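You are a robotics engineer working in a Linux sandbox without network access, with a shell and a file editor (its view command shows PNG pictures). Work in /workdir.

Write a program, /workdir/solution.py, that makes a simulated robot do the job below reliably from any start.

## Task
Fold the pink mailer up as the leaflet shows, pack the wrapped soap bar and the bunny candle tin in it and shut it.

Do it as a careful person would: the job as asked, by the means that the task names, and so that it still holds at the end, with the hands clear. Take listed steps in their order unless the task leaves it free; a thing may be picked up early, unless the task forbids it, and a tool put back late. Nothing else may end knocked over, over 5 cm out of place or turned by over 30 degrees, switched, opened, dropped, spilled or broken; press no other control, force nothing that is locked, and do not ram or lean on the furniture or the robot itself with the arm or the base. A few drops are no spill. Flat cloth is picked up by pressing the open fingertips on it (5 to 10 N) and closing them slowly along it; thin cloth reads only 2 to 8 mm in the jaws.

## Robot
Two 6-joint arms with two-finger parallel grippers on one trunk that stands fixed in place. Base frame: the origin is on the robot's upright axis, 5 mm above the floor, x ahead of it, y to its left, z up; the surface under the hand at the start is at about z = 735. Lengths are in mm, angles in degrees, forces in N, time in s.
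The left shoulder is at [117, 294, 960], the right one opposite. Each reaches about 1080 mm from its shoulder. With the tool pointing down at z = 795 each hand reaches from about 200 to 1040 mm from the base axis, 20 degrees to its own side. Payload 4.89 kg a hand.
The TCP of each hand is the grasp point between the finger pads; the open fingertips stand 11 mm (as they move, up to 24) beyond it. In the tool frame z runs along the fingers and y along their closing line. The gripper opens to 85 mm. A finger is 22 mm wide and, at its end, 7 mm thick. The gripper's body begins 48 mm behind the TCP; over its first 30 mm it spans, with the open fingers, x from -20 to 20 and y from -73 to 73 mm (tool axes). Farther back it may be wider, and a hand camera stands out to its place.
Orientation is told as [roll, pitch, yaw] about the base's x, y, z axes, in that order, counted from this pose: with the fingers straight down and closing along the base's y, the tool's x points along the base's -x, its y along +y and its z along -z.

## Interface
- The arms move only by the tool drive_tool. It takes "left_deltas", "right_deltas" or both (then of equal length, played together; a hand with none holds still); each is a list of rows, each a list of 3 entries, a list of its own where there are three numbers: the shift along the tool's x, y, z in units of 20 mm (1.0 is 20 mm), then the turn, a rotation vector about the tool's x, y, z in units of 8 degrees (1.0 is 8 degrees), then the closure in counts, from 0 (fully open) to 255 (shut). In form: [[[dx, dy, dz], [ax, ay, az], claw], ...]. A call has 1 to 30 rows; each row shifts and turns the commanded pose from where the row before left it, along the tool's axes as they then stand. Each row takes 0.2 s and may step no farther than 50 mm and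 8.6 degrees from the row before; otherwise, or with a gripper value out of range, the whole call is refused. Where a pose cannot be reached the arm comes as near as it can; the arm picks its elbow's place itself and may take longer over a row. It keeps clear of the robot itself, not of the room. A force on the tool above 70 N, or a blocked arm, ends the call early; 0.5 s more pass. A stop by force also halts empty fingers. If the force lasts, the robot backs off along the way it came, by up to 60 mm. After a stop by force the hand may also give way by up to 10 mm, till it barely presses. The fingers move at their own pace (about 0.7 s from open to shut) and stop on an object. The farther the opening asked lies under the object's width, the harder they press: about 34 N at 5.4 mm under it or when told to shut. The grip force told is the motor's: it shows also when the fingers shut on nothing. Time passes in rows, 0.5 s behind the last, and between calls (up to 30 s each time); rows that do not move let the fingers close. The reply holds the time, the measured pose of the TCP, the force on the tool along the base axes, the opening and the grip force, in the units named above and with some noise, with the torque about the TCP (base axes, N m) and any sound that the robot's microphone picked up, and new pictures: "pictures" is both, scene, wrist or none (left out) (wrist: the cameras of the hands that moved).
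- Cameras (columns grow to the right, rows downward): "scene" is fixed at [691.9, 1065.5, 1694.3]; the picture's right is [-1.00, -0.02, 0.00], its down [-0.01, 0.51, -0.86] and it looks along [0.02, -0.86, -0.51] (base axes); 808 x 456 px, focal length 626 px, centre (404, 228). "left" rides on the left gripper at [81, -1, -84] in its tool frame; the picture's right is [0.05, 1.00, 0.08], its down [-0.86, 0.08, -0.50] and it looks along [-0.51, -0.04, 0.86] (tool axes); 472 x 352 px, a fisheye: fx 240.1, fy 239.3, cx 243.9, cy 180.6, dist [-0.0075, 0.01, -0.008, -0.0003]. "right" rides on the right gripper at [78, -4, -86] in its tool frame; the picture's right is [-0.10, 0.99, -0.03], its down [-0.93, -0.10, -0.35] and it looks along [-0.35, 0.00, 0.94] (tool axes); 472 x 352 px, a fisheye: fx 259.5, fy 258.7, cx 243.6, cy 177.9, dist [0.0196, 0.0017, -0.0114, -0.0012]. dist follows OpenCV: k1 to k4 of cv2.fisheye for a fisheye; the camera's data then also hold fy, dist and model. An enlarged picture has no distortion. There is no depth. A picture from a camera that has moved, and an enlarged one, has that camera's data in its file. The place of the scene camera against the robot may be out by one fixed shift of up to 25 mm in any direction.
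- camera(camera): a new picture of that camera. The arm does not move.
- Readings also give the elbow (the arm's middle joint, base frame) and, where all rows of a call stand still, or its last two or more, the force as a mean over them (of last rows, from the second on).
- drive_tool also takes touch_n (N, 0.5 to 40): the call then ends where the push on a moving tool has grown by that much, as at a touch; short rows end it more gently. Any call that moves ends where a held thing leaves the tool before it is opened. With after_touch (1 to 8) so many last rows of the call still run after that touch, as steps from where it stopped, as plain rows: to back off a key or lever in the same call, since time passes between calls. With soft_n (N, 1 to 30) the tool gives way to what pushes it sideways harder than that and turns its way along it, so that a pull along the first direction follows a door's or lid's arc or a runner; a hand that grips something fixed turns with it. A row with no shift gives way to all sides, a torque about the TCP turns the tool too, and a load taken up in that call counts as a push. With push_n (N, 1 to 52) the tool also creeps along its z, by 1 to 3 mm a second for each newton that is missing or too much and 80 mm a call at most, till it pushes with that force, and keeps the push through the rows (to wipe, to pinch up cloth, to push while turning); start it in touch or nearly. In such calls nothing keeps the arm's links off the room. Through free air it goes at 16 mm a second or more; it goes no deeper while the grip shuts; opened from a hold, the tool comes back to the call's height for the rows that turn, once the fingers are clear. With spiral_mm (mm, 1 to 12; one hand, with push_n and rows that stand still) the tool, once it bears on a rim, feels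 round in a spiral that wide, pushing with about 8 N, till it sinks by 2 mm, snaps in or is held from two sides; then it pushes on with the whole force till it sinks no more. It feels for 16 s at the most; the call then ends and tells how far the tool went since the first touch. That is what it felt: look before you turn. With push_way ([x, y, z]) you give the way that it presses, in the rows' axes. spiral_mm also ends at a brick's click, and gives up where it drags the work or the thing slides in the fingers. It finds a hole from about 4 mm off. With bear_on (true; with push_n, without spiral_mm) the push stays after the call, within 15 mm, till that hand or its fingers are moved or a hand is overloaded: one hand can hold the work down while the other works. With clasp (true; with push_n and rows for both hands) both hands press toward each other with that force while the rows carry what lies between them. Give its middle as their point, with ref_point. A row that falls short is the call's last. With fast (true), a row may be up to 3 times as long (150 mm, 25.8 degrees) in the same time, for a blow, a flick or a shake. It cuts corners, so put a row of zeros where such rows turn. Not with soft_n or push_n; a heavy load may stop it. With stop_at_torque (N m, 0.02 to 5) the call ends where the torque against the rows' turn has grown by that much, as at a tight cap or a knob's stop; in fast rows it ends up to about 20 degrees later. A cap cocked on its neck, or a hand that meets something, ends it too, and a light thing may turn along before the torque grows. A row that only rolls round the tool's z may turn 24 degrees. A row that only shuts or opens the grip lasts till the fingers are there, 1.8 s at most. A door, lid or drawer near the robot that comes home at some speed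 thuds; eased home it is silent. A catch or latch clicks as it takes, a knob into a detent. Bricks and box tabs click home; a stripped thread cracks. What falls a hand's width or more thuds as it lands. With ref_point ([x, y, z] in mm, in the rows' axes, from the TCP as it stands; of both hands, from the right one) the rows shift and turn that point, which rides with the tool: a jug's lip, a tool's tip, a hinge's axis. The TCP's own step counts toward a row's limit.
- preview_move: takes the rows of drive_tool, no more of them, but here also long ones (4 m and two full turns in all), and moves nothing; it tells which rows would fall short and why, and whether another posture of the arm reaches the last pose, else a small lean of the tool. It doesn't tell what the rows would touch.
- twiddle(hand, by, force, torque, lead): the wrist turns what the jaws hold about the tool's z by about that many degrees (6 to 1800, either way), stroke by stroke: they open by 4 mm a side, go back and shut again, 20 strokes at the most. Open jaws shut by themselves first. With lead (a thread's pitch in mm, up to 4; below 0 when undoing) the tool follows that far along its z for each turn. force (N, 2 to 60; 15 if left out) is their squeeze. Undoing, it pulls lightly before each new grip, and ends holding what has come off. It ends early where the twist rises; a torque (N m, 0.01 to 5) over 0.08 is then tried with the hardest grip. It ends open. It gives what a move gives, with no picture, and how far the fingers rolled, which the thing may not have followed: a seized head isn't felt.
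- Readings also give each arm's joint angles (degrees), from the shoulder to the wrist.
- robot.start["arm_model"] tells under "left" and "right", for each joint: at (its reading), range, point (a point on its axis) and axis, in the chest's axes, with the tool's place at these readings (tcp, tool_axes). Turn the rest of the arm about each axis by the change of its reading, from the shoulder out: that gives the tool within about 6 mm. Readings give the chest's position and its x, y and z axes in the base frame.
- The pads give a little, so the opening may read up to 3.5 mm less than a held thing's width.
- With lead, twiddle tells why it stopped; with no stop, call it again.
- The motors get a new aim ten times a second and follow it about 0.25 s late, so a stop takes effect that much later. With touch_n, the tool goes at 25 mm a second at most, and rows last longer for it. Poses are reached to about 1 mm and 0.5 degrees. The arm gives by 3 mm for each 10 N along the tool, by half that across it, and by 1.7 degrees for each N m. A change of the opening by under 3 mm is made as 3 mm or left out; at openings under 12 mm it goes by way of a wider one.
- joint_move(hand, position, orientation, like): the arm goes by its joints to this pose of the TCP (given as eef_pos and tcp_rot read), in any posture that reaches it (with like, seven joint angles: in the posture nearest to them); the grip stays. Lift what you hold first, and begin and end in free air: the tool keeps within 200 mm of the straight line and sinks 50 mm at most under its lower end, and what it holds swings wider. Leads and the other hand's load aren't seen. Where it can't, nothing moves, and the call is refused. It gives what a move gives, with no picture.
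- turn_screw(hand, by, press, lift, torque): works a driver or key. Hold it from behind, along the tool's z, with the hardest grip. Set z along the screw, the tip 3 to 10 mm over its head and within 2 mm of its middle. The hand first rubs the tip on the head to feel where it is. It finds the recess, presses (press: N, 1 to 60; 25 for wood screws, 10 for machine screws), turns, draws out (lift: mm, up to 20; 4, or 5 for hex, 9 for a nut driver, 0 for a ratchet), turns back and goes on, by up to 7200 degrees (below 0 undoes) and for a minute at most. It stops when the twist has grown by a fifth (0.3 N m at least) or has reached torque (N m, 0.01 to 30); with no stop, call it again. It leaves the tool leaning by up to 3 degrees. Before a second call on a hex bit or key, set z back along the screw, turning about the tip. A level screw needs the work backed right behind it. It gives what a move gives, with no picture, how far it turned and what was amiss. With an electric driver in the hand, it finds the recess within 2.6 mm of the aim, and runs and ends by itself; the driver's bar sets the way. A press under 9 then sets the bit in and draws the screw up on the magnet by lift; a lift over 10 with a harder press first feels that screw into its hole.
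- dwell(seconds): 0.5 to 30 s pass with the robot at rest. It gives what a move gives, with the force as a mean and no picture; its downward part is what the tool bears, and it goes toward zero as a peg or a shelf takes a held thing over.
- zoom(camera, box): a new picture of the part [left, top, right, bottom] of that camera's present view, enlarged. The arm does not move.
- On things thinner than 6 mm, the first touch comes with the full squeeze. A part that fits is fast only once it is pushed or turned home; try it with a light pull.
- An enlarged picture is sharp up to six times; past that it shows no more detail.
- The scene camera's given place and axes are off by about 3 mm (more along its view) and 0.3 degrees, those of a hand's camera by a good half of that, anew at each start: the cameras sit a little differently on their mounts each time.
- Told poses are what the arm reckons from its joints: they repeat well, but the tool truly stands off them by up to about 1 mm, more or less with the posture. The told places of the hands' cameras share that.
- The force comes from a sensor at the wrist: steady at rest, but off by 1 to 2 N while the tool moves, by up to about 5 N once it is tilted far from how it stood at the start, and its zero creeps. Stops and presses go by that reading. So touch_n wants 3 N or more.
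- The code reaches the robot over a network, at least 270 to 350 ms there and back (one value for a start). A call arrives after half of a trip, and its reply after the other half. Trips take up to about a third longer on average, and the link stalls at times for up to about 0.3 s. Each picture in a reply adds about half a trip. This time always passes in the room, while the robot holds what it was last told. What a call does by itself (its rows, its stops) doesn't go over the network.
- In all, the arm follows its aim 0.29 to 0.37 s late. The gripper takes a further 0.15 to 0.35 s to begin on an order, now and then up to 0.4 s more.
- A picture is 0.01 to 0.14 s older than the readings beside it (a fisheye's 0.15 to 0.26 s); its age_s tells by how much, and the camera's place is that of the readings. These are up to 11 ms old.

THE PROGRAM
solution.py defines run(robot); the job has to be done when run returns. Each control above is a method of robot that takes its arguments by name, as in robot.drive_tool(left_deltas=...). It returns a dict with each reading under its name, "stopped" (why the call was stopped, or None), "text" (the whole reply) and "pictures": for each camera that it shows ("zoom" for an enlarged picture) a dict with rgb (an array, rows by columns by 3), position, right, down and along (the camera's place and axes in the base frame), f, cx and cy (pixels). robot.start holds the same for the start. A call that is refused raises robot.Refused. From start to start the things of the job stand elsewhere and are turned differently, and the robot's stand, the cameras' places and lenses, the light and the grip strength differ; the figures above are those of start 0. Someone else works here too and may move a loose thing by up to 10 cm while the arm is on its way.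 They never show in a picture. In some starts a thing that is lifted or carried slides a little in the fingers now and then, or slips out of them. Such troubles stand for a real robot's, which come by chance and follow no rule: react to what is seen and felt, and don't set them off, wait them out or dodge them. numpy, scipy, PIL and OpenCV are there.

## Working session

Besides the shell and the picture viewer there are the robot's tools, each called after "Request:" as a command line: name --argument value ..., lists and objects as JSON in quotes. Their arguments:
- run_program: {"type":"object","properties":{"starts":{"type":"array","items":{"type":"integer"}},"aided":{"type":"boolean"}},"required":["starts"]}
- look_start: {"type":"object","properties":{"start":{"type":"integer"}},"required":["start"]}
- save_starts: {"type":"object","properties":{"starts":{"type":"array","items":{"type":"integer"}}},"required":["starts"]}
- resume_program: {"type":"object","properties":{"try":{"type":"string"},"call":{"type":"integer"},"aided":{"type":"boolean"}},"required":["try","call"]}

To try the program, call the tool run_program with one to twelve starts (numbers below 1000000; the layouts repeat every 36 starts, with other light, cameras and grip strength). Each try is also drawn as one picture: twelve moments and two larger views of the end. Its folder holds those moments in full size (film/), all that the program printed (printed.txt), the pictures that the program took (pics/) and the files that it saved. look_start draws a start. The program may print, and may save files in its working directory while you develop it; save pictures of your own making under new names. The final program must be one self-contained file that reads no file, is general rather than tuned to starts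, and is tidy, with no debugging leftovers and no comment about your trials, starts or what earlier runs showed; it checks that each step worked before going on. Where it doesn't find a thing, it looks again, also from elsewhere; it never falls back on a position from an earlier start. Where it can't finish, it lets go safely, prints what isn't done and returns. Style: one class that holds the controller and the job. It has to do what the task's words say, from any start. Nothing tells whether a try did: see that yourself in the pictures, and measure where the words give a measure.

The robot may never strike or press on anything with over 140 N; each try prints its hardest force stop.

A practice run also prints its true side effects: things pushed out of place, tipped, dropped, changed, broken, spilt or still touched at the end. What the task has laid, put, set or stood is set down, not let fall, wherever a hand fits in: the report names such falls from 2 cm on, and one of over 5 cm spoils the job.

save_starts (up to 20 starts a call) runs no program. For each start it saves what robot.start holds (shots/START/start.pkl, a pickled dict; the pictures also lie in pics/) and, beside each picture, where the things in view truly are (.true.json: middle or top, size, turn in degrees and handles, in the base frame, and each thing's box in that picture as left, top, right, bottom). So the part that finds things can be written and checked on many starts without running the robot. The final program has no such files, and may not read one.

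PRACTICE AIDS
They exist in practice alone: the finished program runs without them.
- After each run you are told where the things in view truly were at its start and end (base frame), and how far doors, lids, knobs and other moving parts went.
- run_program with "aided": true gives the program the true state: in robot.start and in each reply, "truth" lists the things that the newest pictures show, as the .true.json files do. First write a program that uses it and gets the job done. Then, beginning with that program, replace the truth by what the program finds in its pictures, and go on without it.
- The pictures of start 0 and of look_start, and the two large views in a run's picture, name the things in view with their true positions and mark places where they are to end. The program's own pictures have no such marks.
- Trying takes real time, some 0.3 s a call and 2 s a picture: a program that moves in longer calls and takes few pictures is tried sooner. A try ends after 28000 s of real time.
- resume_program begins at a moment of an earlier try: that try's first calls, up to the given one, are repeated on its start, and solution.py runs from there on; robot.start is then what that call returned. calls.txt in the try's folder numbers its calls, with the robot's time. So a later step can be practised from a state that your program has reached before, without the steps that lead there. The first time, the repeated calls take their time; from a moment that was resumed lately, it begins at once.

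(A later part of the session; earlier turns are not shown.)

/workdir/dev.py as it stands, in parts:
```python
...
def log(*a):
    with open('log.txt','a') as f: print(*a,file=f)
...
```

Request:
run_program --starts '[0,1,2,3,4,10]' --aided true

```text
start 0: the program ran to its end; ended at 609 s after 231 calls; force stops 0; side effects: none; picture: runs/040_start0/film.png
truly, at the start (base frame, mm): pink mailer middle [690.0, -296.0, 736.0], turned 119.0 degrees; wrapped soap bar middle [683.0, -604.0, 745.0], turned 40.0 degrees; pink mailer inside top [687.0, -298.0, 738.0], turned 119.0 degrees; bunny candle tin middle [845.0, -77.0, 744.0], turned 120.0 degrees; pink mailer left lid wing middle [598.0, -468.0, 736.0], turned to 0.0 degrees (shut 90.0, open 0.0); pink mailer tuck flap middle [479.0, -414.0, 736.0], turned to -0.0 degrees (shut 90.0, open 0.0); pink mailer lid middle [546.0, -376.0, 736.0], turned to -0.0 degrees (shut 90.0, open 0.0); pink mailer left back ear middle [674.0, -434.0, 736.0], turned to 0.0 degrees (shut 90.0, open 0.0); pink mailer back wall middle [617.0, -337.0, 736.0], turned to -0.0 degrees (shut 90.0, open 0.0); pink mailer right lid wing middle [495.0, -284.0, 736.0], turned to 0.0 degrees (shut 90.0, open 0.0); brown carousel bunny middle [859.0, 564.0, 759.0], turned -112.0 degrees; pink mailer left outer wall middle [751.0, -405.0, 736.0], turned to -0.0 degrees (shut 90.0, open 0.0); pink mailer left wall top middle [768.0, -436.0, 736.0], turned to -0.0 degrees (shut 90.0, open 0.0); pink mailer left inner wall middle [784.0, -465.0, 736.0], turned to -0.0 degrees (shut 90.0, open 0.0); pink mailer right back ear middle [564.0, -238.0, 736.0], turned to 0.0 degrees (shut 90.0, open 0.0); flowered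 carousel column middle [816.0, 259.0, 791.0], turned -68.0 degrees
truly, at the end (base frame, mm): pink mailer middle [550.0, -153.0, 736.0], turned -98.0 degrees; wrapped soap bar middle [556.0, -130.0, 748.0], turned 172.0 degrees; pink mailer inside top [554.0, -154.0, 738.0], turned -98.0 degrees; bunny candle tin middle [845.0, -77.0, 744.0], turned 120.0 degrees; pink mailer tuck flap middle [585.0, -158.0, 922.0], turned to 34.7 degrees (shut 90.0, open 0.0); pink mailer lid middle [601.0, -161.0, 849.0], turned to 0.7 degrees (shut 90.0, open 0.0); pink mailer right lid wing middle [586.0, -265.0, 849.0], turned to 0.1 degrees (shut 90.0, open 0.0); pink mailer left lid wing middle [617.0, -57.0, 849.0], turned to 0.1 degrees (shut 90.0, open 0.0); pink mailer right wall top middle [537.0, -242.0, 799.0], turned to 93.0 degrees (shut 90.0, open 0.0); pink mailer left wall top middle [563.0, -64.0, 799.0], turned to 89.7 degrees (shut 90.0, open 0.0); pink mailer front wall middle [499.0, -145.0, 768.0], turned to 89.4 degrees (shut 90.0, open 0.0); pink mailer right inner wall middle [537.0, -238.0, 768.0], turned to 86.4 degrees (shut 90.0, open 0.0); pink mailer right outer wall middle [536.0, -245.0, 768.0], turned to 89.6 degrees (shut 90.0, open 0.0); pink mailer back wall middle [601.0, -161.0, 768.0], turned to 89.4 degrees (shut 90.0, open 0.0); pink mailer left inner wall middle [563.0, -67.0, 769.0], turned to 89.7 degrees (shut 90.0, open 0.0); pink mailer left outer wall middle [564.0, -60.0, 768.0], turned to 89.6 degrees (shut 90.0, open 0.0)
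truly, parts that move: pink mailer left lid wing turns from 90 (shut) to 0 (open) degrees: 0 at the start, 0 to 0.1 on the way, 0.1 at the end; pink mailer tuck flap turns from 90 (shut) to 0 (open) degrees: -0 at the start, -0 to 73.6 on the way, 34.7 at the end; pink mailer lid turns from 90 (shut) to 0 (open) degrees: -0 at the start, -0 to 11 on the way, 0.7 at the end; pink mailer left back ear turns from 90 (shut) to 0 (open) degrees: 0 at the start, -27.1 to 156.4 on the way, 89.4 at the end; pink mailer back wall turns from 90 (shut) to 0 (open) degrees: -0 at the start, -0 to 148.5 on the way, 89.4 at the end; pink mailer right lid wing turns from 90 (shut) to 0 (open) degrees: 0 at the start, 0 to 0.1 on the way, 0.1 at the end; pink mailer left outer wall turns from 90 (shut) to 0 (open) degrees: -0 at the start, -0.1 to 90.5 on the way, 89.6 at the end; pink mailer left wall top turns from 90 (shut) to 0 (open) degrees: -0 at the start, -0.8 to 90.7 on the way, 89.7 at the end
Could not slide the soap to one end: the soap has not moved over.

start 1: the program ran to its end; ended at 414 s after 155 calls; force stops 3, the hardest at 79 N; side effects: gift mailer left front ear is still touched; gift mailer right inner is still touched; picture: runs/040_start1/film.png
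truly, at the start (base frame, mm): pink mailer middle [829.0, 301.0, 743.0], turned 153.0 degrees; wrapped soap bar middle [982.0, -15.0, 751.0], turned 142.0 degrees; pink mailer inside top [827.0, 297.0, 744.0], turned 153.0 degrees; bunny candle tin middle [762.0, 530.0, 750.0], turned -171.0 degrees; striped carousel roof middle [591.0, 614.0, 765.0], turned -115.0 degrees; pink mailer right inner wall middle [656.0, 389.0, 743.0], turned to -0.0 degrees (shut 90.0, open 0.0); flowered carousel column middle [460.0, 779.0, 792.0], turned -110.0 degrees; pink mailer right wall top middle [686.0, 373.0, 743.0], turned to -0.0 degrees (shut 90.0, open 0.0); pink mailer right outer wall middle [718.0, 358.0, 743.0], turned to -0.0 degrees (shut 90.0, open 0.0); pink mailer right front ear middle [766.0, 425.0, 743.0], turned to -0.0 degrees (shut 90.0, open 0.0); carousel ceiling plate middle [685.0, 783.0, 752.0], turned -32.0 degrees; pink mailer right back ear middle [692.0, 279.0, 743.0], turned to 0.0 degrees (shut 90.0, open 0.0)
truly, at the end (base frame, mm): pink mailer middle [617.0, 184.0, 743.0], turned -69.0 degrees; wrapped soap bar middle [982.0, -15.0, 751.0], turned 142.0 degrees; pink mailer inside top [620.0, 185.0, 744.0], turned -69.0 degrees; bunny candle tin middle [762.0, 530.0, 750.0], turned -171.0 degrees; pink mailer right wall top middle [673.0, 34.0, 743.0], turned to -0.2 degrees (shut 90.0, open 0.0); pink mailer right inner wall middle [685.0, 2.0, 743.0], turned to 0.2 degrees (shut 90.0, open 0.0); pink mailer right outer wall middle [661.0, 66.0, 743.0], turned to 0.1 degrees (shut 90.0, open 0.0); pink mailer left front ear middle [513.0, 260.0, 770.0], turned to -35.4 degrees (shut 90.0, open 0.0); pink mailer right back ear middle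 [677.0, 111.0, 774.0], turned to 92.1 degrees (shut 90.0, open 0.0); pink mailer right front ear middle [615.0, 90.0, 776.0], turned to 98.2 degrees (shut 90.0, open 0.0); pink mailer left outer wall middle [573.0, 301.0, 743.0], turned to -0.4 degrees (shut 90.0, open 0.0); pink mailer right lid wing middle [708.0, 105.0, 855.0], turned to 0.1 degrees (shut 90.0, open 0.0); pink mailer left wall top middle [560.0, 333.0, 743.0], turned to 1.2 degrees (shut 90.0, open 0.0); pink mailer front wall middle [563.0, 163.0, 774.0], turned to 80.2 degrees (shut 90.0, open 0.0); pink mailer left inner wall middle [548.0, 365.0, 744.0], turned to 1.2 degrees (shut 90.0, open 0.0); pink mailer left back ear middle [614.0, 277.0, 774.0], turned to 93.0 degrees (shut 90.0, open 0.0)
truly, parts that move: pink mailer right inner wall turns from 90 (shut) to 0 (open) degrees: -0 at the start, -0 to 0.8 on the way, 0.2 at the end; pink mailer right wall top turns from 90 (shut) to 0 (open) degrees: -0 at the start, -0.8 to 0.1 on the way, -0.2 at the end; pink mailer right outer wall turns from 90 (shut) to 0 (open) degrees: -0 at the start, -0 to 1.1 on the way, 0.1 at the end; pink mailer right front ear turns from 90 (shut) to 0 (open) degrees: -0 at the start, -65 to 172 on the way, 98.2 at the end; pink mailer right back ear turns from 90 (shut) to 0 (open) degrees: 0 at the start, -56.5 to 158.5 on the way, 92.1 at the end; pink mailer right lid wing turns from 90 (shut) to 0 (open) degrees: 0 at the start, 0 to 0.3 on the way, 0.1 at the end; pink mailer back wall turns from 90 (shut) to 0 (open) degrees: -0 at the start, -0.1 to 155.7 on the way, 86.9 at the end; pink mailer lid turns from 90 (shut) to 0 (open) degrees: -0 at the start, -9.6 to 10.3 on the way, 0.1 at the end
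Could not fold the right ears in: a move was stopped (stopped in row 2 (right hand): the force on the tool passed its limit at 79 N (the readings are from after the stop); the commanded pose is now the measured one).
Could not fold the left ears in: a move was stopped (stopped in row 15 (left hand): the force on the tool passed its limit at 71 N (the readings are from after the stop); the commanded pose is now the measured one).

start 2: the program ran to its end; ended at 284 s after 104 calls; force stops 0; side effects: gift mailer left inner is still touched; picture: runs/040_start2/film.png
truly, at the start (base frame, mm): pink mailer middle [640.0, -140.0, 741.0], turned 109.0 degrees; wrapped soap bar middle [744.0, 88.0, 750.0], turned 68.0 degrees; pink mailer inside top [636.0, -141.0, 742.0], turned 109.0 degrees; bunny candle tin middle [709.0, -437.0, 749.0], turned -135.0 degrees; pink mailer left lid wing middle [518.0, -292.0, 741.0], turned to 0.0 degrees (shut 90.0, open 0.0); pink mailer tuck flap middle [410.0, -218.0, 741.0], turned to -0.0 degrees (shut 90.0, open 0.0); pink mailer left back ear middle [599.0, -273.0, 741.0], turned to 0.0 degrees (shut 90.0, open 0.0); pink mailer right inner wall middle [578.0, 44.0, 741.0], turned to -0.0 degrees (shut 90.0, open 0.0); pink mailer lid middle [484.0, -193.0, 741.0], turned to -0.0 degrees (shut 90.0, open 0.0); pink mailer right wall top middle [589.0, 11.0, 741.0], turned to -0.0 degrees (shut 90.0, open 0.0); pink mailer right outer wall middle [600.0, -22.0, 741.0], turned to -0.0 degrees (shut 90.0, open 0.0); pink mailer right back ear middle [527.0, -60.0, 741.0], turned to 0.0 degrees (shut 90.0, open 0.0); pink mailer right front ear middle [681.0, -7.0, 741.0], turned to -0.0 degrees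 (shut 90.0, open 0.0); pink mailer back wall middle [561.0, -167.0, 741.0], turned to -0.0 degrees (shut 90.0, open 0.0); pink mailer left wall top middle [691.0, -292.0, 741.0], turned to -0.0 degrees (shut 90.0, open 0.0); pink mailer left inner wall middle [702.0, -324.0, 741.0], turned to -0.0 degrees (shut 90.0, open 0.0)
truly, at the end (base frame, mm): pink mailer middle [475.0, -126.0, 741.0], turned -87.0 degrees; wrapped soap bar middle [744.0, 88.0, 750.0], turned 68.0 degrees; pink mailer inside top [479.0, -125.0, 742.0], turned -87.0 degrees; bunny candle tin middle [709.0, -437.0, 749.0], turned -135.0 degrees; pink mailer left wall top middle [465.0, 34.0, 741.0], turned to -0.6 degrees (shut 90.0, open 0.0); pink mailer left inner wall middle [463.0, 68.0, 741.0], turned to 0.6 degrees (shut 90.0, open 0.0); pink mailer left outer wall middle [467.0, -1.0, 741.0], turned to 0.1 degrees (shut 90.0, open 0.0); pink mailer left back ear middle [532.0, -12.0, 770.0], turned to -27.9 degrees (shut 90.0, open 0.0); pink mailer left front ear middle [403.0, -21.0, 770.0], turned to -34.4 degrees (shut 90.0, open 0.0); pink mailer left lid wing middle [528.0, -17.0, 853.0], turned to 0.1 degrees (shut 90.0, open 0.0); pink mailer tuck flap middle [524.0, -123.0, 927.0], turned to 35.1 degrees (shut 90.0, open 0.0); pink mailer front wall middle [423.0, -129.0, 772.0], turned to 88.3 degrees (shut 90.0, open 0.0); pink mailer back wall middle [529.0, -122.0, 772.0], turned to 85.7 degrees (shut 90.0, open 0.0); pink mailer right lid wing middle [541.0, -227.0, 853.0], turned to 0.1 degrees (shut 90.0, open 0.0); pink mailer lid middle [535.0, -122.0, 853.0], turned to -0.0 degrees (shut 90.0, open 0.0); pink mailer right front ear middle [428.0, -241.0, 771.0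], turned to -4.4 degrees (shut 90.0, open 0.0)
truly, parts that move: pink mailer left lid wing turns from 90 (shut) to 0 (open) degrees: 0 at the start, 0 to 0.1 on the way, 0.1 at the end; pink mailer tuck flap turns from 90 (shut) to 0 (open) degrees: -0 at the start, -0 to 74.2 on the way, 35.1 at the end; pink mailer left back ear turns from 90 (shut) to 0 (open) degrees: 0 at the start, -52.7 to 0.1 on the way, -27.9 at the end; pink mailer right inner wall turns from 90 (shut) to 0 (open) degrees: -0 at the start, -0 to -0 on the way, -0 at the end; pink mailer lid turns from 90 (shut) to 0 (open) degrees: -0 at the start, -14 to 11.2 on the way, -0 at the end; pink mailer right wall top turns from 90 (shut) to 0 (open) degrees: -0 at the start, -0 to 0.1 on the way, 0.1 at the end; pink mailer right outer wall turns from 90 (shut) to 0 (open) degrees: -0 at the start, -0 to 0.7 on the way, -0 at the end; pink mailer right back ear turns from 90 (shut) to 0 (open) degrees: 0 at the start, -52.7 to 157.6 on the way, 89.9 at the end
Could not fold the right ears in: a move was stopped (out of reach).
Could not get clear: a move was stopped (out of reach).
Could not fold the right ears in: the mailer is not where it was.

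start 3: the program ran to its end; ended at 319 s after 120 calls; force stops 1, the hardest at 88 N; side effects: gift mailer left inner is still touched; picture: runs/040_start3/film.png
truly, at the start (base frame, mm): pink mailer middle [719.0, -62.0, 740.0], turned -94.0 degrees; wrapped soap bar middle [952.0, -210.0, 749.0], turned 88.0 degrees; pink mailer inside top [723.0, -63.0, 741.0], turned -94.0 degrees; bunny candle tin middle [868.0, 325.0, 747.0], turned -80.0 degrees; pink mailer right inner wall middle [704.0, -256.0, 740.0], turned to -0.0 degrees (shut 90.0, open 0.0); pink mailer right wall top middle [707.0, -222.0, 740.0], turned to -0.0 degrees (shut 90.0, open 0.0); pink mailer right front ear middle [629.0, -168.0, 740.0], turned to -0.0 degrees (shut 90.0, open 0.0); pink mailer right outer wall middle [709.0, -187.0, 740.0], turned to -0.0 degrees (shut 90.0, open 0.0); pink mailer left inner wall middle [733.0, 131.0, 740.0], turned to -0.0 degrees (shut 90.0, open 0.0); pink mailer left front ear middle [646.0, 56.0, 740.0], turned to -0.0 degrees (shut 90.0, open 0.0); pink mailer left wall top middle [731.0, 97.0, 740.0], turned to -0.0 degrees (shut 90.0, open 0.0); pink mailer left outer wall middle [728.0, 62.0, 740.0], turned to -0.0 degrees (shut 90.0, open 0.0); pink mailer right back ear middle [791.0, -181.0, 740.0], turned to 0.0 degrees (shut 90.0, open 0.0); striped carousel roof middle [600.0, 434.0, 762.0], turned -126.0 degrees; pink mailer front wall middle [636.0, -56.0, 740.0], turned to 0.0 degrees (shut 90.0, open 0.0); pink mailer left back ear middle [808.0, 44.0, 740.0], turned to 0.0 degrees (shut 90.0, open 0.0)
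truly, at the end (base frame, mm): pink mailer middle [537.0, 32.0, 740.0], turned -91.0 degrees; wrapped soap bar middle [844.0, -273.0, 749.0], turned 119.0 degrees; pink mailer inside top [541.0, 32.0, 741.0], turned -91.0 degrees; bunny candle tin middle [868.0, 325.0, 747.0], turned -80.0 degrees; pink mailer left wall top middle [539.0, 192.0, 740.0], turned to -0.6 degrees (shut 90.0, open 0.0); pink mailer left inner wall middle [540.0, 226.0, 740.0], turned to 0.6 degrees (shut 90.0, open 0.0); pink mailer left outer wall middle [539.0, 157.0, 740.0], turned to 0.0 degrees (shut 90.0, open 0.0); pink mailer left back ear middle [602.0, 141.0, 769.0], turned to -24.7 degrees (shut 90.0, open 0.0); pink mailer left front ear middle [473.0, 143.0, 769.0], turned to -30.3 degrees (shut 90.0, open 0.0); pink mailer left lid wing middle [600.0, 136.0, 852.0], turned to 0.1 degrees (shut 90.0, open 0.0); pink mailer back wall middle [591.0, 31.0, 771.0], turned to 85.0 degrees (shut 90.0, open 0.0); pink mailer front wall middle [482.0, 33.0, 771.0], turned to 85.0 degrees (shut 90.0, open 0.0); pink mailer tuck flap middle [588.0, 31.0, 926.0], turned to 34.8 degrees (shut 90.0, open 0.0); pink mailer right lid wing middle [596.0, -74.0, 852.0], turned to 0.1 degrees (shut 90.0, open 0.0); pink mailer lid middle [598.0, 31.0, 852.0], turned to 0.1 degrees (shut 90.0, open 0.0); striped carousel roof middle [600.0, 434.0, 762.0], turned -126.0 degrees
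truly, parts that move: pink mailer right inner wall turns from 90 (shut) to 0 (open) degrees: -0 at the start, -0 to 0.1 on the way, 0.1 at the end; pink mailer right wall top turns from 90 (shut) to 0 (open) degrees: -0 at the start, -0 to 0.3 on the way, 0.3 at the end; pink mailer right front ear turns from 90 (shut) to 0 (open) degrees: -0 at the start, -58 to 163.2 on the way, 92.2 at the end; pink mailer right outer wall turns from 90 (shut) to 0 (open) degrees: -0 at the start, -0 to 0.7 on the way, 0 at the end; pink mailer left inner wall turns from 90 (shut) to 0 (open) degrees: -0 at the start, -0 to 0.8 on the way, 0.6 at the end; pink mailer left front ear turns from 90 (shut) to 0 (open) degrees: -0 at the start, -58 to -0 on the way, -30.3 at the end; pink mailer left wall top turns from 90 (shut) to 0 (open) degrees: -0 at the start, -0.8 to -0 on the way, -0.6 at the end; pink mailer left outer wall turns from 90 (shut) to 0 (open) degrees: -0 at the start, -0 to 0.1 on the way, 0 at the end
Could not fold the right ears in: the fold ('front ear', 1) stands at -6 degrees.

start 4: the program ran to its end; ended at 485 s after 181 calls; force stops 1, the hardest at 112 N; side effects: gift mailer is still touched; gift mailer right side is still touched; gift mailer right roll is still touched; gift mailer right inner is still touched; picture: runs/040_start4/film.png
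truly, at the start (base frame, mm): pink mailer middle [591.0, 77.0, 732.0], turned -81.0 degrees; wrapped soap bar middle [876.0, -35.0, 742.0], turned -132.0 degrees; pink mailer inside top [595.0, 78.0, 734.0], turned -81.0 degrees; bunny candle tin middle [723.0, 304.0, 740.0], turned 104.0 degrees; pink mailer left inner wall middle [560.0, 268.0, 732.0], turned to -0.0 degrees (shut 90.0, open 0.0); pink mailer left wall top middle [565.0, 235.0, 732.0], turned to -0.0 degrees (shut 90.0, open 0.0); pink mailer left outer wall middle [571.0, 200.0, 732.0], turned to -0.0 degrees (shut 90.0, open 0.0); pink mailer right inner wall middle [622.0, -114.0, 732.0], turned to -0.0 degrees (shut 90.0, open 0.0); pink mailer right wall top middle [616.0, -81.0, 732.0], turned to -0.0 degrees (shut 90.0, open 0.0); pink mailer right front ear middle [528.0, -47.0, 732.0], turned to -0.0 degrees (shut 90.0, open 0.0); pink mailer left back ear middle [653.0, 201.0, 732.0], turned to 0.0 degrees (shut 90.0, open 0.0); pink mailer right outer wall middle [611.0, -46.0, 732.0], turned to -0.0 degrees (shut 90.0, open 0.0); pink mailer left front ear middle [492.0, 175.0, 732.0], turned to -0.0 degrees (shut 90.0, open 0.0); pink mailer left lid wing middle [736.0, 207.0, 732.0], turned to 0.0 degrees (shut 90.0, open 0.0); striped carousel roof middle [556.0, 483.0, 753.0], turned -97.0 degrees; pink mailer right back ear middle [689.0, -21.0, 732.0], turned to 0.0 degrees (shut 90.0, open 0.0)
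truly, at the end (base frame, mm): pink mailer middle [566.0, 71.0, 732.0], turned -74.0 degrees; wrapped soap bar middle [876.0, -35.0, 742.0], turned -132.0 degrees; pink mailer inside top [570.0, 72.0, 734.0], turned -74.0 degrees; bunny candle tin middle [723.0, 304.0, 740.0], turned 104.0 degrees; pink mailer right inner wall middle [591.0, -12.0, 768.0], turned to 121.5 degrees (shut 90.0, open 0.0); pink mailer right outer wall middle [593.0, -18.0, 764.0], turned to 90.4 degrees (shut 90.0, open 0.0); pink mailer right back ear middle [633.0, -3.0, 769.0], turned to 90.0 degrees (shut 90.0, open 0.0); pink mailer right wall top middle [592.0, -15.0, 797.0], turned to 56.7 degrees (shut 90.0, open 0.0); pink mailer right front ear middle [565.0, -23.0, 762.0], turned to 89.9 degrees (shut 90.0, open 0.0); pink mailer left back ear middle [582.0, 170.0, 769.0], turned to 89.6 degrees (shut 90.0, open 0.0); pink mailer left front ear middle [514.0, 149.0, 762.0], turned to 90.8 degrees (shut 90.0, open 0.0); pink mailer back wall middle [628.0, 89.0, 761.0], turned to 66.7 degrees (shut 90.0, open 0.0); pink mailer front wall middle [518.0, 57.0, 764.0], turned to 91.4 degrees (shut 90.0, open 0.0); pink mailer left outer wall middle [531.0, 191.0, 733.0], turned to 0.6 degrees (shut 90.0, open 0.0); pink mailer right lid wing middle [669.0, 2.0, 843.0], turned to 53.9 degrees (shut 90.0, open 0.0); pink mailer lid middle [658.0, 99.0, 836.0], turned to 0.2 degrees (shut 90.0, open 0.0)
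truly, parts that move: pink mailer left inner wall turns from 90 (shut) to 0 (open) degrees: -0 at the start, -0 to 0.9 on the way, 0.8 at the end; pink mailer left wall top turns from 90 (shut) to 0 (open) degrees: -0 at the start, -0.8 to 0.2 on the way, -0.8 at the end; pink mailer left outer wall turns from 90 (shut) to 0 (open) degrees: -0 at the start, -0 to 0.8 on the way, 0.6 at the end; pink mailer right inner wall turns from 90 (shut) to 0 (open) degrees: -0 at the start, -0 to 123.7 on the way, 121.5 at the end; pink mailer right wall top turns from 90 (shut) to 0 (open) degrees: -0 at the start, -0.7 to 56.7 on the way, 56.7 at the end; pink mailer right front ear turns from 90 (shut) to 0 (open) degrees: -0 at the start, -56.2 to 172 on the way, 89.9 at the end; pink mailer left back ear turns from 90 (shut) to 0 (open) degrees: 0 at the start, -50 to 157 on the way, 89.6 at the end; pink mailer right outer wall turns from 90 (shut) to 0 (open) degrees: -0 at the start, -0.1 to 90.6 on the way, 90.4 at the end
Could not roll the right side wall in: a move was stopped (stopped in row 14 (left hand): the force on the tool passed its limit at 112 N (the readings are from after the stop); the commanded pose is now the measured one).

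start 10: the program ran to its end; ended at 351 s after 124 calls; force stops 0; side effects: gift mailer left inner is still touched; picture: runs/040_start10/film.png
truly, at the start (base frame, mm): pink mailer middle [671.0, -469.0, 748.0], turned 63.0 degrees; wrapped soap bar middle [712.0, -106.0, 756.0], turned 107.0 degrees; pink mailer inside top [668.0, -467.0, 750.0], turned 63.0 degrees; bunny candle tin middle [809.0, -690.0, 756.0], turned -17.0 degrees; striped carousel roof middle [811.0, 76.0, 771.0], turned -119.0 degrees; pink mailer right lid wing middle [574.0, -300.0, 748.0], turned to 0.0 degrees (shut 90.0, open 0.0); pink mailer left lid wing middle [477.0, -486.0, 748.0], turned to 0.0 degrees (shut 90.0, open 0.0); pink mailer left back ear middle [547.0, -531.0, 748.0], turned to 0.0 degrees (shut 90.0, open 0.0); pink mailer tuck flap middle [456.0, -357.0, 748.0], turned to -0.0 degrees (shut 90.0, open 0.0); pink mailer right back ear middle [651.0, -331.0, 748.0], turned to 0.0 degrees (shut 90.0, open 0.0); pink mailer lid middle [525.0, -393.0, 748.0], turned to -0.0 degrees (shut 90.0, open 0.0); flowered carousel column middle [775.0, 251.0, 803.0], turned -102.0 degrees; pink mailer right inner wall middle [761.0, -297.0, 748.0], turned to -0.0 degrees (shut 90.0, open 0.0); pink mailer left inner wall middle [582.0, -640.0, 748.0], turned to -0.0 degrees (shut 90.0, open 0.0); pink mailer right wall top middle [745.0, -327.0, 748.0], turned to -0.0 degrees (shut 90.0, open 0.0); pink mailer left wall top middle [598.0, -610.0, 748.0], turned to -0.0 degrees (shut 90.0, open 0.0)
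truly, at the end (base frame, mm): pink mailer middle [509.0, -205.0, 748.0], turned -91.0 degrees; wrapped soap bar middle [637.0, 23.0, 756.0], turned 120.0 degrees; pink mailer inside top [513.0, -205.0, 750.0], turned -91.0 degrees; bunny candle tin middle [809.0, -690.0, 756.0], turned -17.0 degrees; pink mailer left wall top middle [512.0, -45.0, 748.0], turned to -0.7 degrees (shut 90.0, open 0.0); pink mailer left inner wall middle [513.0, -11.0, 748.0], turned to 0.7 degrees (shut 90.0, open 0.0); pink mailer left outer wall middle [512.0, -80.0, 748.0], turned to -0.0 degrees (shut 90.0, open 0.0); pink mailer right front ear middle [438.0, -315.0, 774.0], turned to -18.3 degrees (shut 90.0, open 0.0); pink mailer left back ear middle [576.0, -96.0, 777.0], turned to -21.9 degrees (shut 90.0, open 0.0); pink mailer left front ear middle [444.0, -92.0, 774.0], turned to -18.3 degrees (shut 90.0, open 0.0); pink mailer left lid wing middle [579.0, -102.0, 860.0], turned to 0.1 degrees (shut 90.0, open 0.0); pink mailer right outer wall middle [506.0, -330.0, 748.0], turned to 0.0 degrees (shut 90.0, open 0.0); pink mailer right wall top middle [505.0, -365.0, 748.0], turned to 0.0 degrees (shut 90.0, open 0.0); pink mailer front wall middle [447.0, -204.0, 778.0], turned to 72.0 degrees (shut 90.0, open 0.0); pink mailer right inner wall middle [504.0, -399.0, 748.0], turned to 0.0 degrees (shut 90.0, open 0.0); pink mailer right back ear middle [540.0, -296.0, 781.0], turned to 90.3 degrees (shut 90.0, open 0.0)
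truly, parts that move: pink mailer right lid wing turns from 90 (shut) to 0 (open) degrees: 0 at the start, 0 to 0.2 on the way, 0.2 at the end; pink mailer left lid wing turns from 90 (shut) to 0 (open) degrees: 0 at the start, 0 to 0.1 on the way, 0.1 at the end; pink mailer left back ear turns from 90 (shut) to 0 (open) degrees: 0 at the start, -49 to 0.1 on the way, -21.9 at the end; pink mailer tuck flap turns from 90 (shut) to 0 (open) degrees: -0 at the start, -0 to 74.6 on the way, 35.5 at the end; pink mailer right back ear turns from 90 (shut) to 0 (open) degrees: 0 at the start, -49 to 155.8 on the way, 90.3 at the end; pink mailer lid turns from 90 (shut) to 0 (open) degrees: -0 at the start, -3 to 10.9 on the way, -0.1 at the end; pink mailer right inner wall turns from 90 (shut) to 0 (open) degrees: -0 at the start, -0 to -0 on the way, 0 at the end; pink mailer left inner wall turns from 90 (shut) to 0 (open) degrees: -0 at the start, -0 to 0.8 on the way, 0.7 at the end
Could not fold the right ears in: a move was stopped (out of reach).
```

```bash
cd /workdir; cat > S <<'E'
#!/bin/bash
# S run : one summary per start
for d in /workdir/runs/$1_start*; do echo "## ${d##*/} $(grep -m1 '  spot' $d/log.txt | sed 's/  */ /g')"; grep -E '^FAIL|^END|Error' $d/log.txt | sed 's/RuntimeError//; s/  */ /g' | cut -c1-200; done
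E
chmod +x S; ./S 040
```

```text
## 040_start0  spot 32 [ 553.3 -201.5 733.1 -96. ] [205. 570.] 1
FAIL 11 ('the soap has not moved over')
FAIL 11 ('the soap has not moved over')
END t608 P@[ 1.3 -1.7 2.2] y0.6 t0 bw=89 fw=89 lwt=90 rbe=89 rfe=89 riw=86 row=90 rwt=93 tf=35
## 040_start1  spot 14 [608. 179.3 738.9 -73.8] [145. 530.] -1
FAIL 6 ('a move was stopped (stopped in row 2 (right hand): the force on the tool passed its limit at 79 N (the readings are from after the stop); the commanded pose is now the measured one)')
FAIL 7 ('a move was stopped (stopped in row 15 (left hand): the force on the tool passed its limit at 71 N (the readings are from after the stop); the commanded pose is now the measured one)')
FAIL 7 ('a move was stopped (stopped in row 15 (left hand): the force on the tool passed its limit at 70 N (the readings are from after the stop); the commanded pose is now the measured one)')
END t414 P@[-0.7 2.1 3.3] y-0.0 t0 fw=80 lbe=93 lfe=-36 rbe=92 rfe=98
## 040_start10  spot 5 [ 516. -216.7 745.8 -90. ] [125. 570.] 1
FAIL 6 ('a move was stopped (out of reach)')
FAIL 6 ('a move was stopped (out of reach)')
END t351 P@[-1. 0.4 1.9] y0.8 t0 fw=72 lbe=-22 lfe=-18 rbe=90 rfe=-18
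## 040_start2  spot 4 [ 470.1 -119.5 740.7 -90. ] [225. 510.] 1
FAIL 6 ('a move was stopped (out of reach)')
FAIL 6 ('the holding hand met something on its way')
END t283 P@[1.2 0.2 4.4] y-0.1 t0 bw=86 fw=88 lbe=-28 lfe=-34 rfe=-4 tf=35
## 040_start3  spot 14 [541.3 29.8 736.1 -90. ] [205. 550.] 1
FAIL 6 ("the fold ('front ear', 1) stands at -6 degrees")
FAIL 6 ('a move was stopped (stopped in row 2 (left hand): the force on the tool passed its limit at 88 N (the readings are from after the stop); the commanded pose is now the measured one)')
END t318 P@[0.2 0. 2.5] y0.3 t0 bw=85 fw=85 lbe=-25 lfe=-30 tf=35
## 040_start4  spot 34 [560.6 66.5 725. -76. ] [245. 550.] -1
FAIL 8 ('a move was stopped (stopped in row 14 (left hand): the force on the tool passed its limit at 112 N (the readings are from after the stop); the commanded pose is now the measured one)')
FAIL 8 ("the side wall's tab did not click home")
END t485 P@[ 1. -3.1 1.6] y0.2 t0 bw=67 fw=91 lbe=90 lfe=91 rbe=90 rfe=90 riw=122 rlw=54 row=90 rwt=57
```

```bash
cd /workdir && ./L 1 0 | cut -c1-190 | head -90
```

```text
## /workdir/runs/040_start1
== 0 find the things #0 call 0 t0 cpu1 [700. 0. 740. 0.]
#3 overview:920 r e[0 1 -1] F[0 0 0] o85 l e[0 -1 0] F[0 1 0] o85 B@[62. 530. 10.] y-171.0 t0 P@[129. 301. 3.] y153.0 t0 W@[282. -15. 11.] y142.0 t0 
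 fit#8 n6 q0.82 | P@[3.4 0.7 4.1] y0.0 t0
== 1 fold the front wall up #0 call 8 t7 cpu3 [832.3 300.1 738.9 153. ]
#12 hold:647 r e[0 0 15] F[3 5 22] o0 
#13 hold:652 r e[-1 -2 25] F[2 4 36] o0 
#14 hold:652 r e[-1 -3 29] F[2 1 41] o0 
#15 hold:652 r e[-2 -3 31] F[0 0 43] o0 
 scan ft 0
 fit#16 n1 q0.97 | P@[1.5 -2.8 3.3] y0.2 t0
#17 lift_flap:1047 l e[1 0 5] F[2 2 8] o0 
#18 lift_flap:1051 l e[1 -7 3] F[-3 -14 3] o0 
#19 lift_flap:1053 l e[1 -7 5] F[-1 -15 6] o0 fw=37 
#20 lift_flap:1056 l e[1 0 0] F[0 0 0] o0 fw=15 
#21 lift_flap:1059 l e[0 -2 1] F[0 -6 2] o0 P@[1.5 -2.8 4.3] y0.2 t2 fw=58 
#22 fold_front_wall:1078 l e[0 -14 10] F[1 -32 16] o0 P@[1.1 -1.9 3.3] y0.2 t0 fw=144 lfe=-12 rfe=-12 
#24 fold_front_wall:1080 l e[0 0 -1] F[0 0 0] o85 fw=94 lfe=-34 
 scan ft 90
 fit#25 n1 q0.99 ft:90 lfe:-33 rfe:-30 | P@[1.7 -2.9 3.3] y0.1 t0 fw=94 lfe=-34
#26 rise:623 r e[0 -1 1] F[1 0 -1] o0 P@[3. -1.1 3.3] y0.1 t0 rfe=-34 
== 2 move the mailer to a free spot #0 call 26 t60 cpu5 [828.1 296.6 739.7 152.9]
 spot 14 [608. 179.3 738.9 -73.8] [145. 530.] -1
 fit#28 n1 q0.96 ft:90 lfe:-33 rfe:-34 | P@[3.5 0.6 3.3] y0.3 t0 fw=94 lfe=-34 rfe=-34
#30 grip:616 l e[0 -1 0] F[0 0 0] o3 fw=90 
#32 carry:1107 l e[0 0 0] F[-1 0 0] o3 P@[141.8 206. 3.3] y133.1 t0 
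 fit#37 n2 q0.81 ft:90 lfe:-34 rfe:-34 | P@[-1.4 -1.2 3.3] y-0.2 t0 fw=90 lfe=-34 rfe=-34
== 3 measure the mailer's place #0 call 37 t93 cpu6 [609.5 177.9 739.7 -73.8]
 fit#52 n6 q0.96 ft:91 lfe:-33 rfe:-35 | P@[-0.6 -0.4 3.3] y-0.1 t0 fw=90 lfe=-34 rfe=-34 [1.1 1. -2.9 -0. -0.1 0.1] [0.9 -0.7 2.7 -0. 0.1 -0.1]
== 4 curl the tuck flap #0 call 52 t130 cpu7 [608.6 178.5 739.7 -73.9]
#55 hold:647 r e[0 0 15] F[4 -8 32] o85 
#56 hold:652 r e[-2 3 23] F[1 -3 43] o85 
#57 hold:652 r e[-2 4 25] F[0 -2 48] o85 
 fit#58 n1 q0.99 ft:91 lfe:-32 rfe:-35 | P@[-0.6 -0.3 3.3] y-0.1 t0 fw=90 lfe=-34 rfe=-34
#60 lift_flap:1047 l e[-2 0 5] F[-1 -1 10] o0 
#61 lift_flap:1051 l e[-1 4 3] F[1 12 3] o0 
#62 lift_flap:1053 l e[-3 7 5] F[-2 17 6] o0 tf=35 
#63 lift_flap:1056 l e[-1 -1 -1] F[0 0 0] o0 tf=14 
#64 lift_flap:1059 l e[-2 2 1] F[-1 5 3] o0 tf=75 
 scan tk 36.246882654474156
 fit#66 n1 q0.99 ft:91 lfe:-33 rfe:-35 tk:36 | P@[-0.5 -0.4 3.3] y0.6 t0 fw=90 lfe=-34 rfe=-34
== 5 fold the back wall up #0 call 66 t163 cpu8 [607.5 178.6 739.7 -73.6]
#67 fold_back_wall:1140 l e[-1 0 -1] F[-1 2 0] o0 tf=36 
#68 fold_back_wall:1141 l e[-1 3 4] F[1 17 12] o0 bw=97 l=10 tf=16 
#69 fold_back_wall:1143 l e[-1 0 -1] F[1 1 0] o0 bw=47 l=1 tf=34 
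#70 fold_back_wall:1144 r e[0 0 0] F[-1 0 0] o74 P@[0.5 -3.8 3.3] y-0.4 t0 
#73 hold:647 r e[1 1 13] F[-2 -4 28] o76 
#74 hold:652 r e[1 3 21] F[0 -5 42] o77 
#75 fold_back_wall:1146 l e[-1 0 -2] F[0 2 2] o0 bw=99 l=6 
#76 fold_back_wall:1147 l e[-1 0 -1] F[0 2 1] o0 bw=108 
#77 fold_back_wall:1148 l e[-1 0 0] F[0 2 2] o0 bw=124 l=1 
#78 fold_back_wall:1149 l e[-2 10 12] F[-6 20 29] o0 P@[0.6 -7. 3.3] y0.6 t0 bw=144 lbe=-11 rbe=-11 
#81 fold_back_wall:1151 l e[0 0 -2] F[1 1 0] o85 bw=93 fw=79 lbe=-29 rbe=-29 
 ! 82 stopped in row 4 (right hand): the held thing left the tool; the comma
 scan bk 96.73976896037212
 fit#86 n2 q0.94 bk:97 ft:80 lbe:-29 ld:-5 lfe:-33 rbe:-29 rfe:-35 tk:36 | P@[-0.5 -0.8 3.3] y-0.3 t0 lbe=-29 lfe=-34 rbe=-29 rfe=-34 tf=35
== 6 fold the right ears in #0 call 86 t228 cpu9 [601.9 175.8 739.7 -72.7]
#89 hold:647 l e[-1 0 14] F[5 -2 37] o77 
#90 hold:652 l e[-2 1 17] F[-1 -3 44] o77 
 fit#91 n1 q0.96 bk:96 ft:80 lbe:-29 ld:-5 lfe:-32 rbe:-29 rfe:-32 tk:33 | P@[-1.3 -0.6 3.3] y-0.5 t0 bw=93 fw=79 lbe=-29 lfe=-34 rbe=-29 tf=35
#95 fold_ears:1169 r e[0 0 0] F[0 -1 0] o0 bw=86 rbe=158 
#96 fold_ears:1170 r e[0 -1 -1] F[-1 0 -1] o0 rbe=91 
#97 fold_ears:1168 r e[-1 0 26] F[4 -12 56] o0 fw=77 
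 ! 98 stopped in row 2 (right hand): the force on the tool passed its limit 
#98 fold_ears:1169 r e[0 0 0] F[0 -1 6] o0 P@[-1.9 5.9 3.3] y1.6 t0 rfe=-40 
FAIL 6 RuntimeError('a move was stopped (stopped in row 2 (right hand): the force on the tool passed its limit at 79 N (the readings are from after the stop); the commanded pose is now the m
#99 withdraw:674 r e[0 1 0] F[0 0 0] o0 fw=80 rfe=-34 
 ! 101 stopped in row 3 (left hand): the held thing left the tool; the comman
 scan rbe 12.285379484167049
 scan rfe -34.286320701410396
 fit#106 n2 q0.58 bk:103 ft:81 lbe:-42 ld:-2 lfe:-32 rbe:-1 rfe:-34 tk:6 | P@[-0.2 -0.4 3.3] y0.2 t0 lbe=-29 lfe=-34 rbe=91 rfe=-34 tf=35
 scan rbe -84.41102036332208
 scan rfe -34.591426040048745
 fit#106 n2 q0.90 bk:86 ft:81 lbe:-26 ld:0 lfe:-32 rbe:-91 rfe:-34 tk:33 | P@[-0.2 -0.5 3.3] y0.2 t0 lbe=-29 lfe=-34 rbe=91 rfe=-34 tf=35
== 6 fold the right ears in #1 call 106 t277 cpu13 [607.6 179. 739.7 -71.2]
#109 hold:647 l e[0 1 14] F[5 -3 38] o77 
#110 hold:652 l e[-1 2 17] F[2 -2 44] o77 
 fit#111 n1 q0.83 bk:88 ft:80 lbe:-26 ld:-2 lfe:-33 rbe:-135 rfe:-32 tk:11 | P@[-0.5 -0.4 3.3] y0.3 t0 bw=86 fw=80 lbe=-29 lfe=-34 rfe=-34 tf=35
#115 fold_ears:1169 r e[0 -1 1] F[0 -1 0] o0 bw=84 rbe=156 
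#116 fold_ears:1170 r e[-1 -1 0] F[-1 0 0] o0 rbe=92 
#117 fold_ears:1168 r e[0 -1 24] F[5 -12 49] o0 
#119 fold_ears:1169 r e[0 0 2] F[2 3 1] o0 P@[-3.2 6.8 3.3] y2.2 t1 fw=77 low=-2 rfe=172 
#120 fold_ears:1170 r e[0 -2 1] F[-1 0 0] o0 rfe=98 
 ! 122 stopped in row 4 (left hand): the held thing left the tool; the comman
 scan rbe 93
 scan rfe 99
 fit#126 n2 q0.93 bk:85 ft:78 lbe:-27 ld:-1 lfe:-33 tk:33 | P@[-0.4 -0.6 4.3] y0.1 t1 lbe=-29 lfe=-34 low=-2 rbe=92 rfe=98 tf=35
== 7 fold the left ears in #0 call 126 t332 cpu15 [613.7 182.8 739.7 -69.1]
#129 hold:647 r e[0 0 13] F[-5 -4 28] o76 
#130 hold:652 r e[2 1 21] F[-1 -5 42] o77 
```

```bash
cd /workdir && ./L 10 6 | cut -c1-170 | head -12; ./L 2 6 | cut -c1-170 | head -16; grep -ih -m2 'out of reach' runs/040_start{2,10}/*.txt | cut -c1-300; ls runs/040_start2 | grep -v pkl; ./L 3 6 | cut -c1-170 | head -14
```

```text
## /workdir/runs/040_start10
== 6 fold the right ears in #0 call 94 t266 cpu10 [507.8 -212.5 746.1 -92. ]
#97 hold:647 l e[0 1 13] F[-1 -3 30] o76 
#98 hold:652 l e[0 2 20] F[-2 -3 47] o76 
 fit#99 n1 q0.93 bk:94 ft:73 lbe:-22 ld:-4 lfe:68 rbe:-21 rfe:-18 tk:34 | P@[-0.5 0.1 1.9] y-0.1 t0 bw=91 fw=72 lbe=-22 lfe=-18 rbe=-22 tf=36
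#103 fold_ears:1169 r e[0 -2 0] F[0 0 0] o0 bw=86 rbe=156 
#104 fold_ears:1170 r e[0 -1 1] F[0 0 0] o0 rbe=88 
FAIL 6 RuntimeError('a move was stopped (out of reach)')
#106 withdraw:674 r e[0 0 0] F[0 2 -1] o0 ROOM-30
#107 rise:623 r e[0 1 1] F[0 1 -1] o0 ROOM-30
 ! 108 stopped in row 4 (left hand): the held thing left the tool; the comman
#109 withdraw:674 l e[0 0 0] F[-1 1 0] o73 P@[-8. -0.1 1.9] y1.0 t0 
## /workdir/runs/040_start2
== 6 fold the right ears in #0 call 83 t229 cpu9 [466.7 -123.9 736.6 -91. ]
#86 hold:647 l e[0 1 14] F[4 -7 38] o78 
#87 hold:652 l e[-1 2 17] F[-2 -4 44] o79 
 fit#88 n1 q0.69 bk:95 ft:88 lbe:-28 ld:-3 lfe:-34 rbe:-29 rfe:-34 tk:34 | P@[-0.5 0.9 4.4] y-0.1 t0 bw=93 fw=88 lbe=-28 lfe=-34 rfe=-34 tf=35
#92 fold_ears:1169 r e[0 -1 1] F[1 -1 1] o0 bw=86 rbe=157 
#93 fold_ears:1170 r e[0 -1 0] F[0 0 0] o0 rbe=90 
#94 fold_ears:1168 r e[0 -1 0] F[1 0 0] o0 ROOM-12
#95 fold_ears:1169 r e[0 0 0] F[0 -2 1] o0 rfe=8 
FAIL 6 RuntimeError('a move was stopped (out of reach)')
#96 withdraw:674 r e[0 0 0] F[1 -2 1] o0 ROOM-25
#97 gather:639 r e[0 0 -1] F[-1 -1 0] o85 l e[2 -1 -17] F[0 0 0] o85 P@[1.7 8.6 4.4] y3.9 t0 rfe=-4 
 scan rbe 17.33271095734437
 scan rfe -12
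 fit#99 n2 q0.55 bk:85 ft:89 lbe:-27 ld:11 lfe:-34 rbe:34 rfe:-2 tk:10 | P@[1.1 0.2 4.4] y-0.1 t0 fw=88 lbe=-28 lfe=-34 rbe=90 rfe=-4 tf=35
 scan rbe -30
FAIL 6 RuntimeError('a move was stopped (out of reach)')
Could not fold the right ears in: a move was stopped (out of reach).
Could not get clear: a move was stopped (out of reach).
FAIL 6 RuntimeError('a move was stopped (out of reach)')
FAIL 6 RuntimeError('a move was stopped (out of reach)')
Could not fold the right ears in: a move was stopped (out of reach).
calls.txt
film
film.png
log.txt
pics
printed.txt
solution.py
## /workdir/runs/040_start3
== 6 fold the right ears in #0 call 93 t251 cpu10 [536. 32.2 737.5 -91.7]
#96 hold:647 l e[0 0 14] F[5 -3 36] o76 
#97 hold:652 l e[-2 2 18] F[-1 -4 46] o76 
 fit#98 n1 q0.64 bk:94 ft:78 lbe:-25 ld:-3 lfe:-29 rbe:-24 rfe:-31 tk:33 | P@[-0.1 0.5 2.5] y0.5 t0 bw=92 fw=78 lbe=-25 lfe=-30 tf=35
#102 fold_ears:1169 r e[0 0 1] F[2 -1 0] o0 bw=85 rbe=156 
#103 fold_ears:1170 r e[0 -1 1] F[0 0 0] o0 rbe=89 
#106 fold_ears:1169 r e[0 0 1] F[0 1 0] o0 P@[0. 2.3 2.5] y0.6 t0 fw=85 rfe=163 
#107 fold_ears:1170 r e[0 -1 1] F[-1 1 0] o0 rfe=92 
 ! 109 stopped in row 4 (left hand): the held thing left the tool; the comman
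 scan rbe 81
 scan rfe -6
 fit#113 n2 q0.87 bk:85 ft:86 lbe:-24 ld:0 lfe:-31 tk:33 | P@[0. -0. 2.5] y0.3 t0 lbe=-25 lfe=-30 rbe=89 rfe=92 tf=35
FAIL 6 RuntimeError("the fold ('front ear', 1) stands at -6 degrees")
```

```bash
cd /workdir && ./L 4 8 | cut -c1-170 | head -32; ./L 0 10 | cut -c1-170
```

```text
## /workdir/runs/040_start4
== 8 roll the right side wall in #0 call 123 t326 cpu13 [566.7 72.5 730.4 -72.9]
#126 hold:647 l e[-1 -1 13] F[-6 -4 31] o0 
#127 hold:652 l e[1 0 19] F[-3 -2 44] o0 
 fit#128 n1 q0.94 bk:86 ft:87 ld:-0 tk:26 | P@[0.5 -1.4 1.6] y0.2 t0 bw=85 fw=86 lbe=90 lfe=91 rbe=91 rfe=98
#130 square_walls:1188 r e[1 1 1] F[1 -1 0] o0 fw=93 
#132 square_walls:1191 r e[1 0 1] F[1 -2 0] o0 bw=92 l=1 
#135 lift_flap:1047 r e[0 1 4] F[1 -3 10] o0 
#136 lift_flap:1051 r e[5 1 3] F[14 -3 8] o0 
#137 lift_flap:1053 r e[6 1 5] F[17 -3 12] o0 riw=42 rwt=2 
#138 lift_flap:1056 r e[0 0 0] F[-1 0 0] o0 riw=18 
#139 lift_flap:1059 r e[0 0 0] F[2 -1 0] o0 riw=49 row=5 rwt=14 
 ! 140 stopped in row 14 (left hand): the force on the tool passed its limit 
#140 roll_side:1208 r e[0 0 0] F[1 -1 1] o0 bw=73 l=-1 riw=36 rlw=10 row=56 rwt=8 
FAIL 8 RuntimeError('a move was stopped (stopped in row 14 (left hand): the force on the tool passed its limit at 112 N (the readings are from after the stop); the comman
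#142 rise:623 r e[0 -1 0] F[1 -1 0] o0 row=23 
#144 rise:623 l e[0 0 -1] F[-1 1 0] o0 riw=22 rwt=0 
 scan ro 36
 scan ri 0
 fit#147 n2 q0.76 bk:73 ft:94 ld:-1 tk:76 | P@[0.3 -1.2 1.6] y-0.7 t0 lbe=90 lfe=91 rbe=91 rfe=98 riw=22 rlw=10 row=23 tf=35
== 8 roll the right side wall in #1 call 147 t389 cpu15 [566. 73.6 730.4 -73.3]
#150 hold:647 l e[0 0 13] F[-6 -4 31] o0 
#151 hold:652 l e[2 1 19] F[-4 -3 46] o0 
 fit#152 n1 q0.75 bk:78 ft:92 ld:-7 tk:59 | P@[-1.2 -3.5 1.6] y0.2 t0 bw=73 fw=93 lbe=90 lfe=91 rbe=91 rfe=98 row=23
#156 square_walls:1191 r e[2 -1 1] F[1 -2 1] o0 bw=92 l=1 
#159 lift_flap:1047 r e[2 -1 4] F[1 -4 9] o0 
#160 lift_flap:1051 r e[3 0 3] F[4 -1 7] o0 
#163 lift_flap:1059 r e[2 -1 1] F[2 -4 1] o0 riw=33 row=25 rwt=5 
#164 roll_side:1208 r e[2 -1 1] F[3 -3 2] o0 bw=70 riw=38 rlw=64 row=91 rwt=9 
#165 roll_side:1209 r e[2 -1 1] F[1 -1 0] o0 riw=23 row=47 rwt=1 
#166 roll_side:1210 r e[2 -1 1] F[4 -2 1] o0 riw=34 rlw=54 row=91 rwt=9 
 ! 168 stopped in row 22 (right hand): the held thing left the tool; the comm
## /workdir/runs/040_start0
== 10 pack the soap #0 call 196 t515 cpu15 [544.3 -203.8 733.8 -96.8]
 plan soap [681.8 -601.8 733.1 42.3] room25 g1 [42.3 20.7 18.8] [215. -19.7 64. ]
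 plan soap [681.8 -601.8 733.1 42.3] room25 g1 [42.3 20.7 18.8] [215. -19.7 64. ]
 plan soap [684.2 -603.1 733.8 40.2] room25 g1 [40.2 21.4 18.1] [215. -19.7 64. ]
#205 convey:1273 r e[1 -1 -1] F[0 -1 -1] o53 W@[216. -10.7 46.2] y-90.2 t0 
#206 convey:1273 r e[0 -1 -1] F[0 -2 -1] o53 W@[-19. 0.4 88.2] y-90.2 t0 
 ! 207 stopped in row 16 (right hand): the force on the tool changed by as mu
#207 lower:659 r e[0 0 0] F[-1 -2 1] o53 W@[-19.3 2.4 14.2] y-90.2 t0 
 fit#212 n1 q0.97 ld:1 tk:35 | P@[1. -1.4 2.2] y0.1 t0 bw=89 fw=89 lfe=89 liw=90 lwt=90 rfe=89 riw=86 rwt=93 tf=35
 contents 4652 [-46. -44.] [6. 44.]
== 11 slide the soap to one end #0 call 212 t565 cpu16 [544.5 -204.2 733.8 -97.1]
 fit#214 n1 q0.97 ld:1 tk:35 | P@[1. -1.5 2.2] y0.0 t0 bw=89 fw=89 lfe=89 liw=90 lwt=90 rfe=89 riw=86 rwt=93 tf=35
 contents 4660 [-46. -44.] [6. 44.]
#217 stow_soap:1325 r e[1 -1 0] F[0 -1 0] o0 P@[-26.3 -0.9 2.2] y-1.0 t0 W@[-47.8 1.5 14.2] y-90.0 t0 
 fit#220 n1 q0.97 ld:1 tk:35 | P@[0.8 -0.9 2.2] y-0.2 t0 bw=89 fw=89 lwt=90 rbe=89 rfe=89 riw=86 row=90 rwt=93 tf=35
 contents 4720 [-48. -46.] [4. 44.]
FAIL 11 RuntimeError('the soap has not moved over')
 fit#223 n2 q0.92 ld:1 tk:34 | P@[1. -0.9 2.2] y-0.3 t0 lfe=89 liw=90 low=90 lwt=90 rfe=89 riw=86 row=90 rwt=93 tf=35
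== 11 slide the soap to one end #1 call 223 t588 cpu17 [548. -177.1 733.8 -97.7]
 fit#225 n1 q0.97 ld:1 tk:35 | P@[0.6 -1. 2.2] y-0.3 t0 bw=89 fw=89 liw=90 lwt=90 rfe=89 riw=86 row=90 rwt=93 tf=35
 contents 4664 [-48. -44.] [4. 44.]
#228 stow_soap:1325 r e[1 -1 -1] F[0 -2 0] o0 P@[-24.6 -1.4 2.2] y-0.3 t0 W@[-48.2 1.5 14.2] y-90.3 t0 
 fit#231 n1 q0.94 ld:1 tk:35 | P@[1.3 -1.7 2.2] y0.6 t0 bw=89 fw=89 lwt=90 rbe=89 rfe=89 riw=86 row=90 rwt=93 tf=35
 contents 4736 [-48. -46.] [4. 44.]
FAIL 11 RuntimeError('the soap has not moved over')
END t608 P@[1.3 -1.7 2.2] y0.6 t0 bw=89 fw=89 lwt=90 rbe=89 rfe=89 riw=86 row=90 rwt=93 tf=35
```

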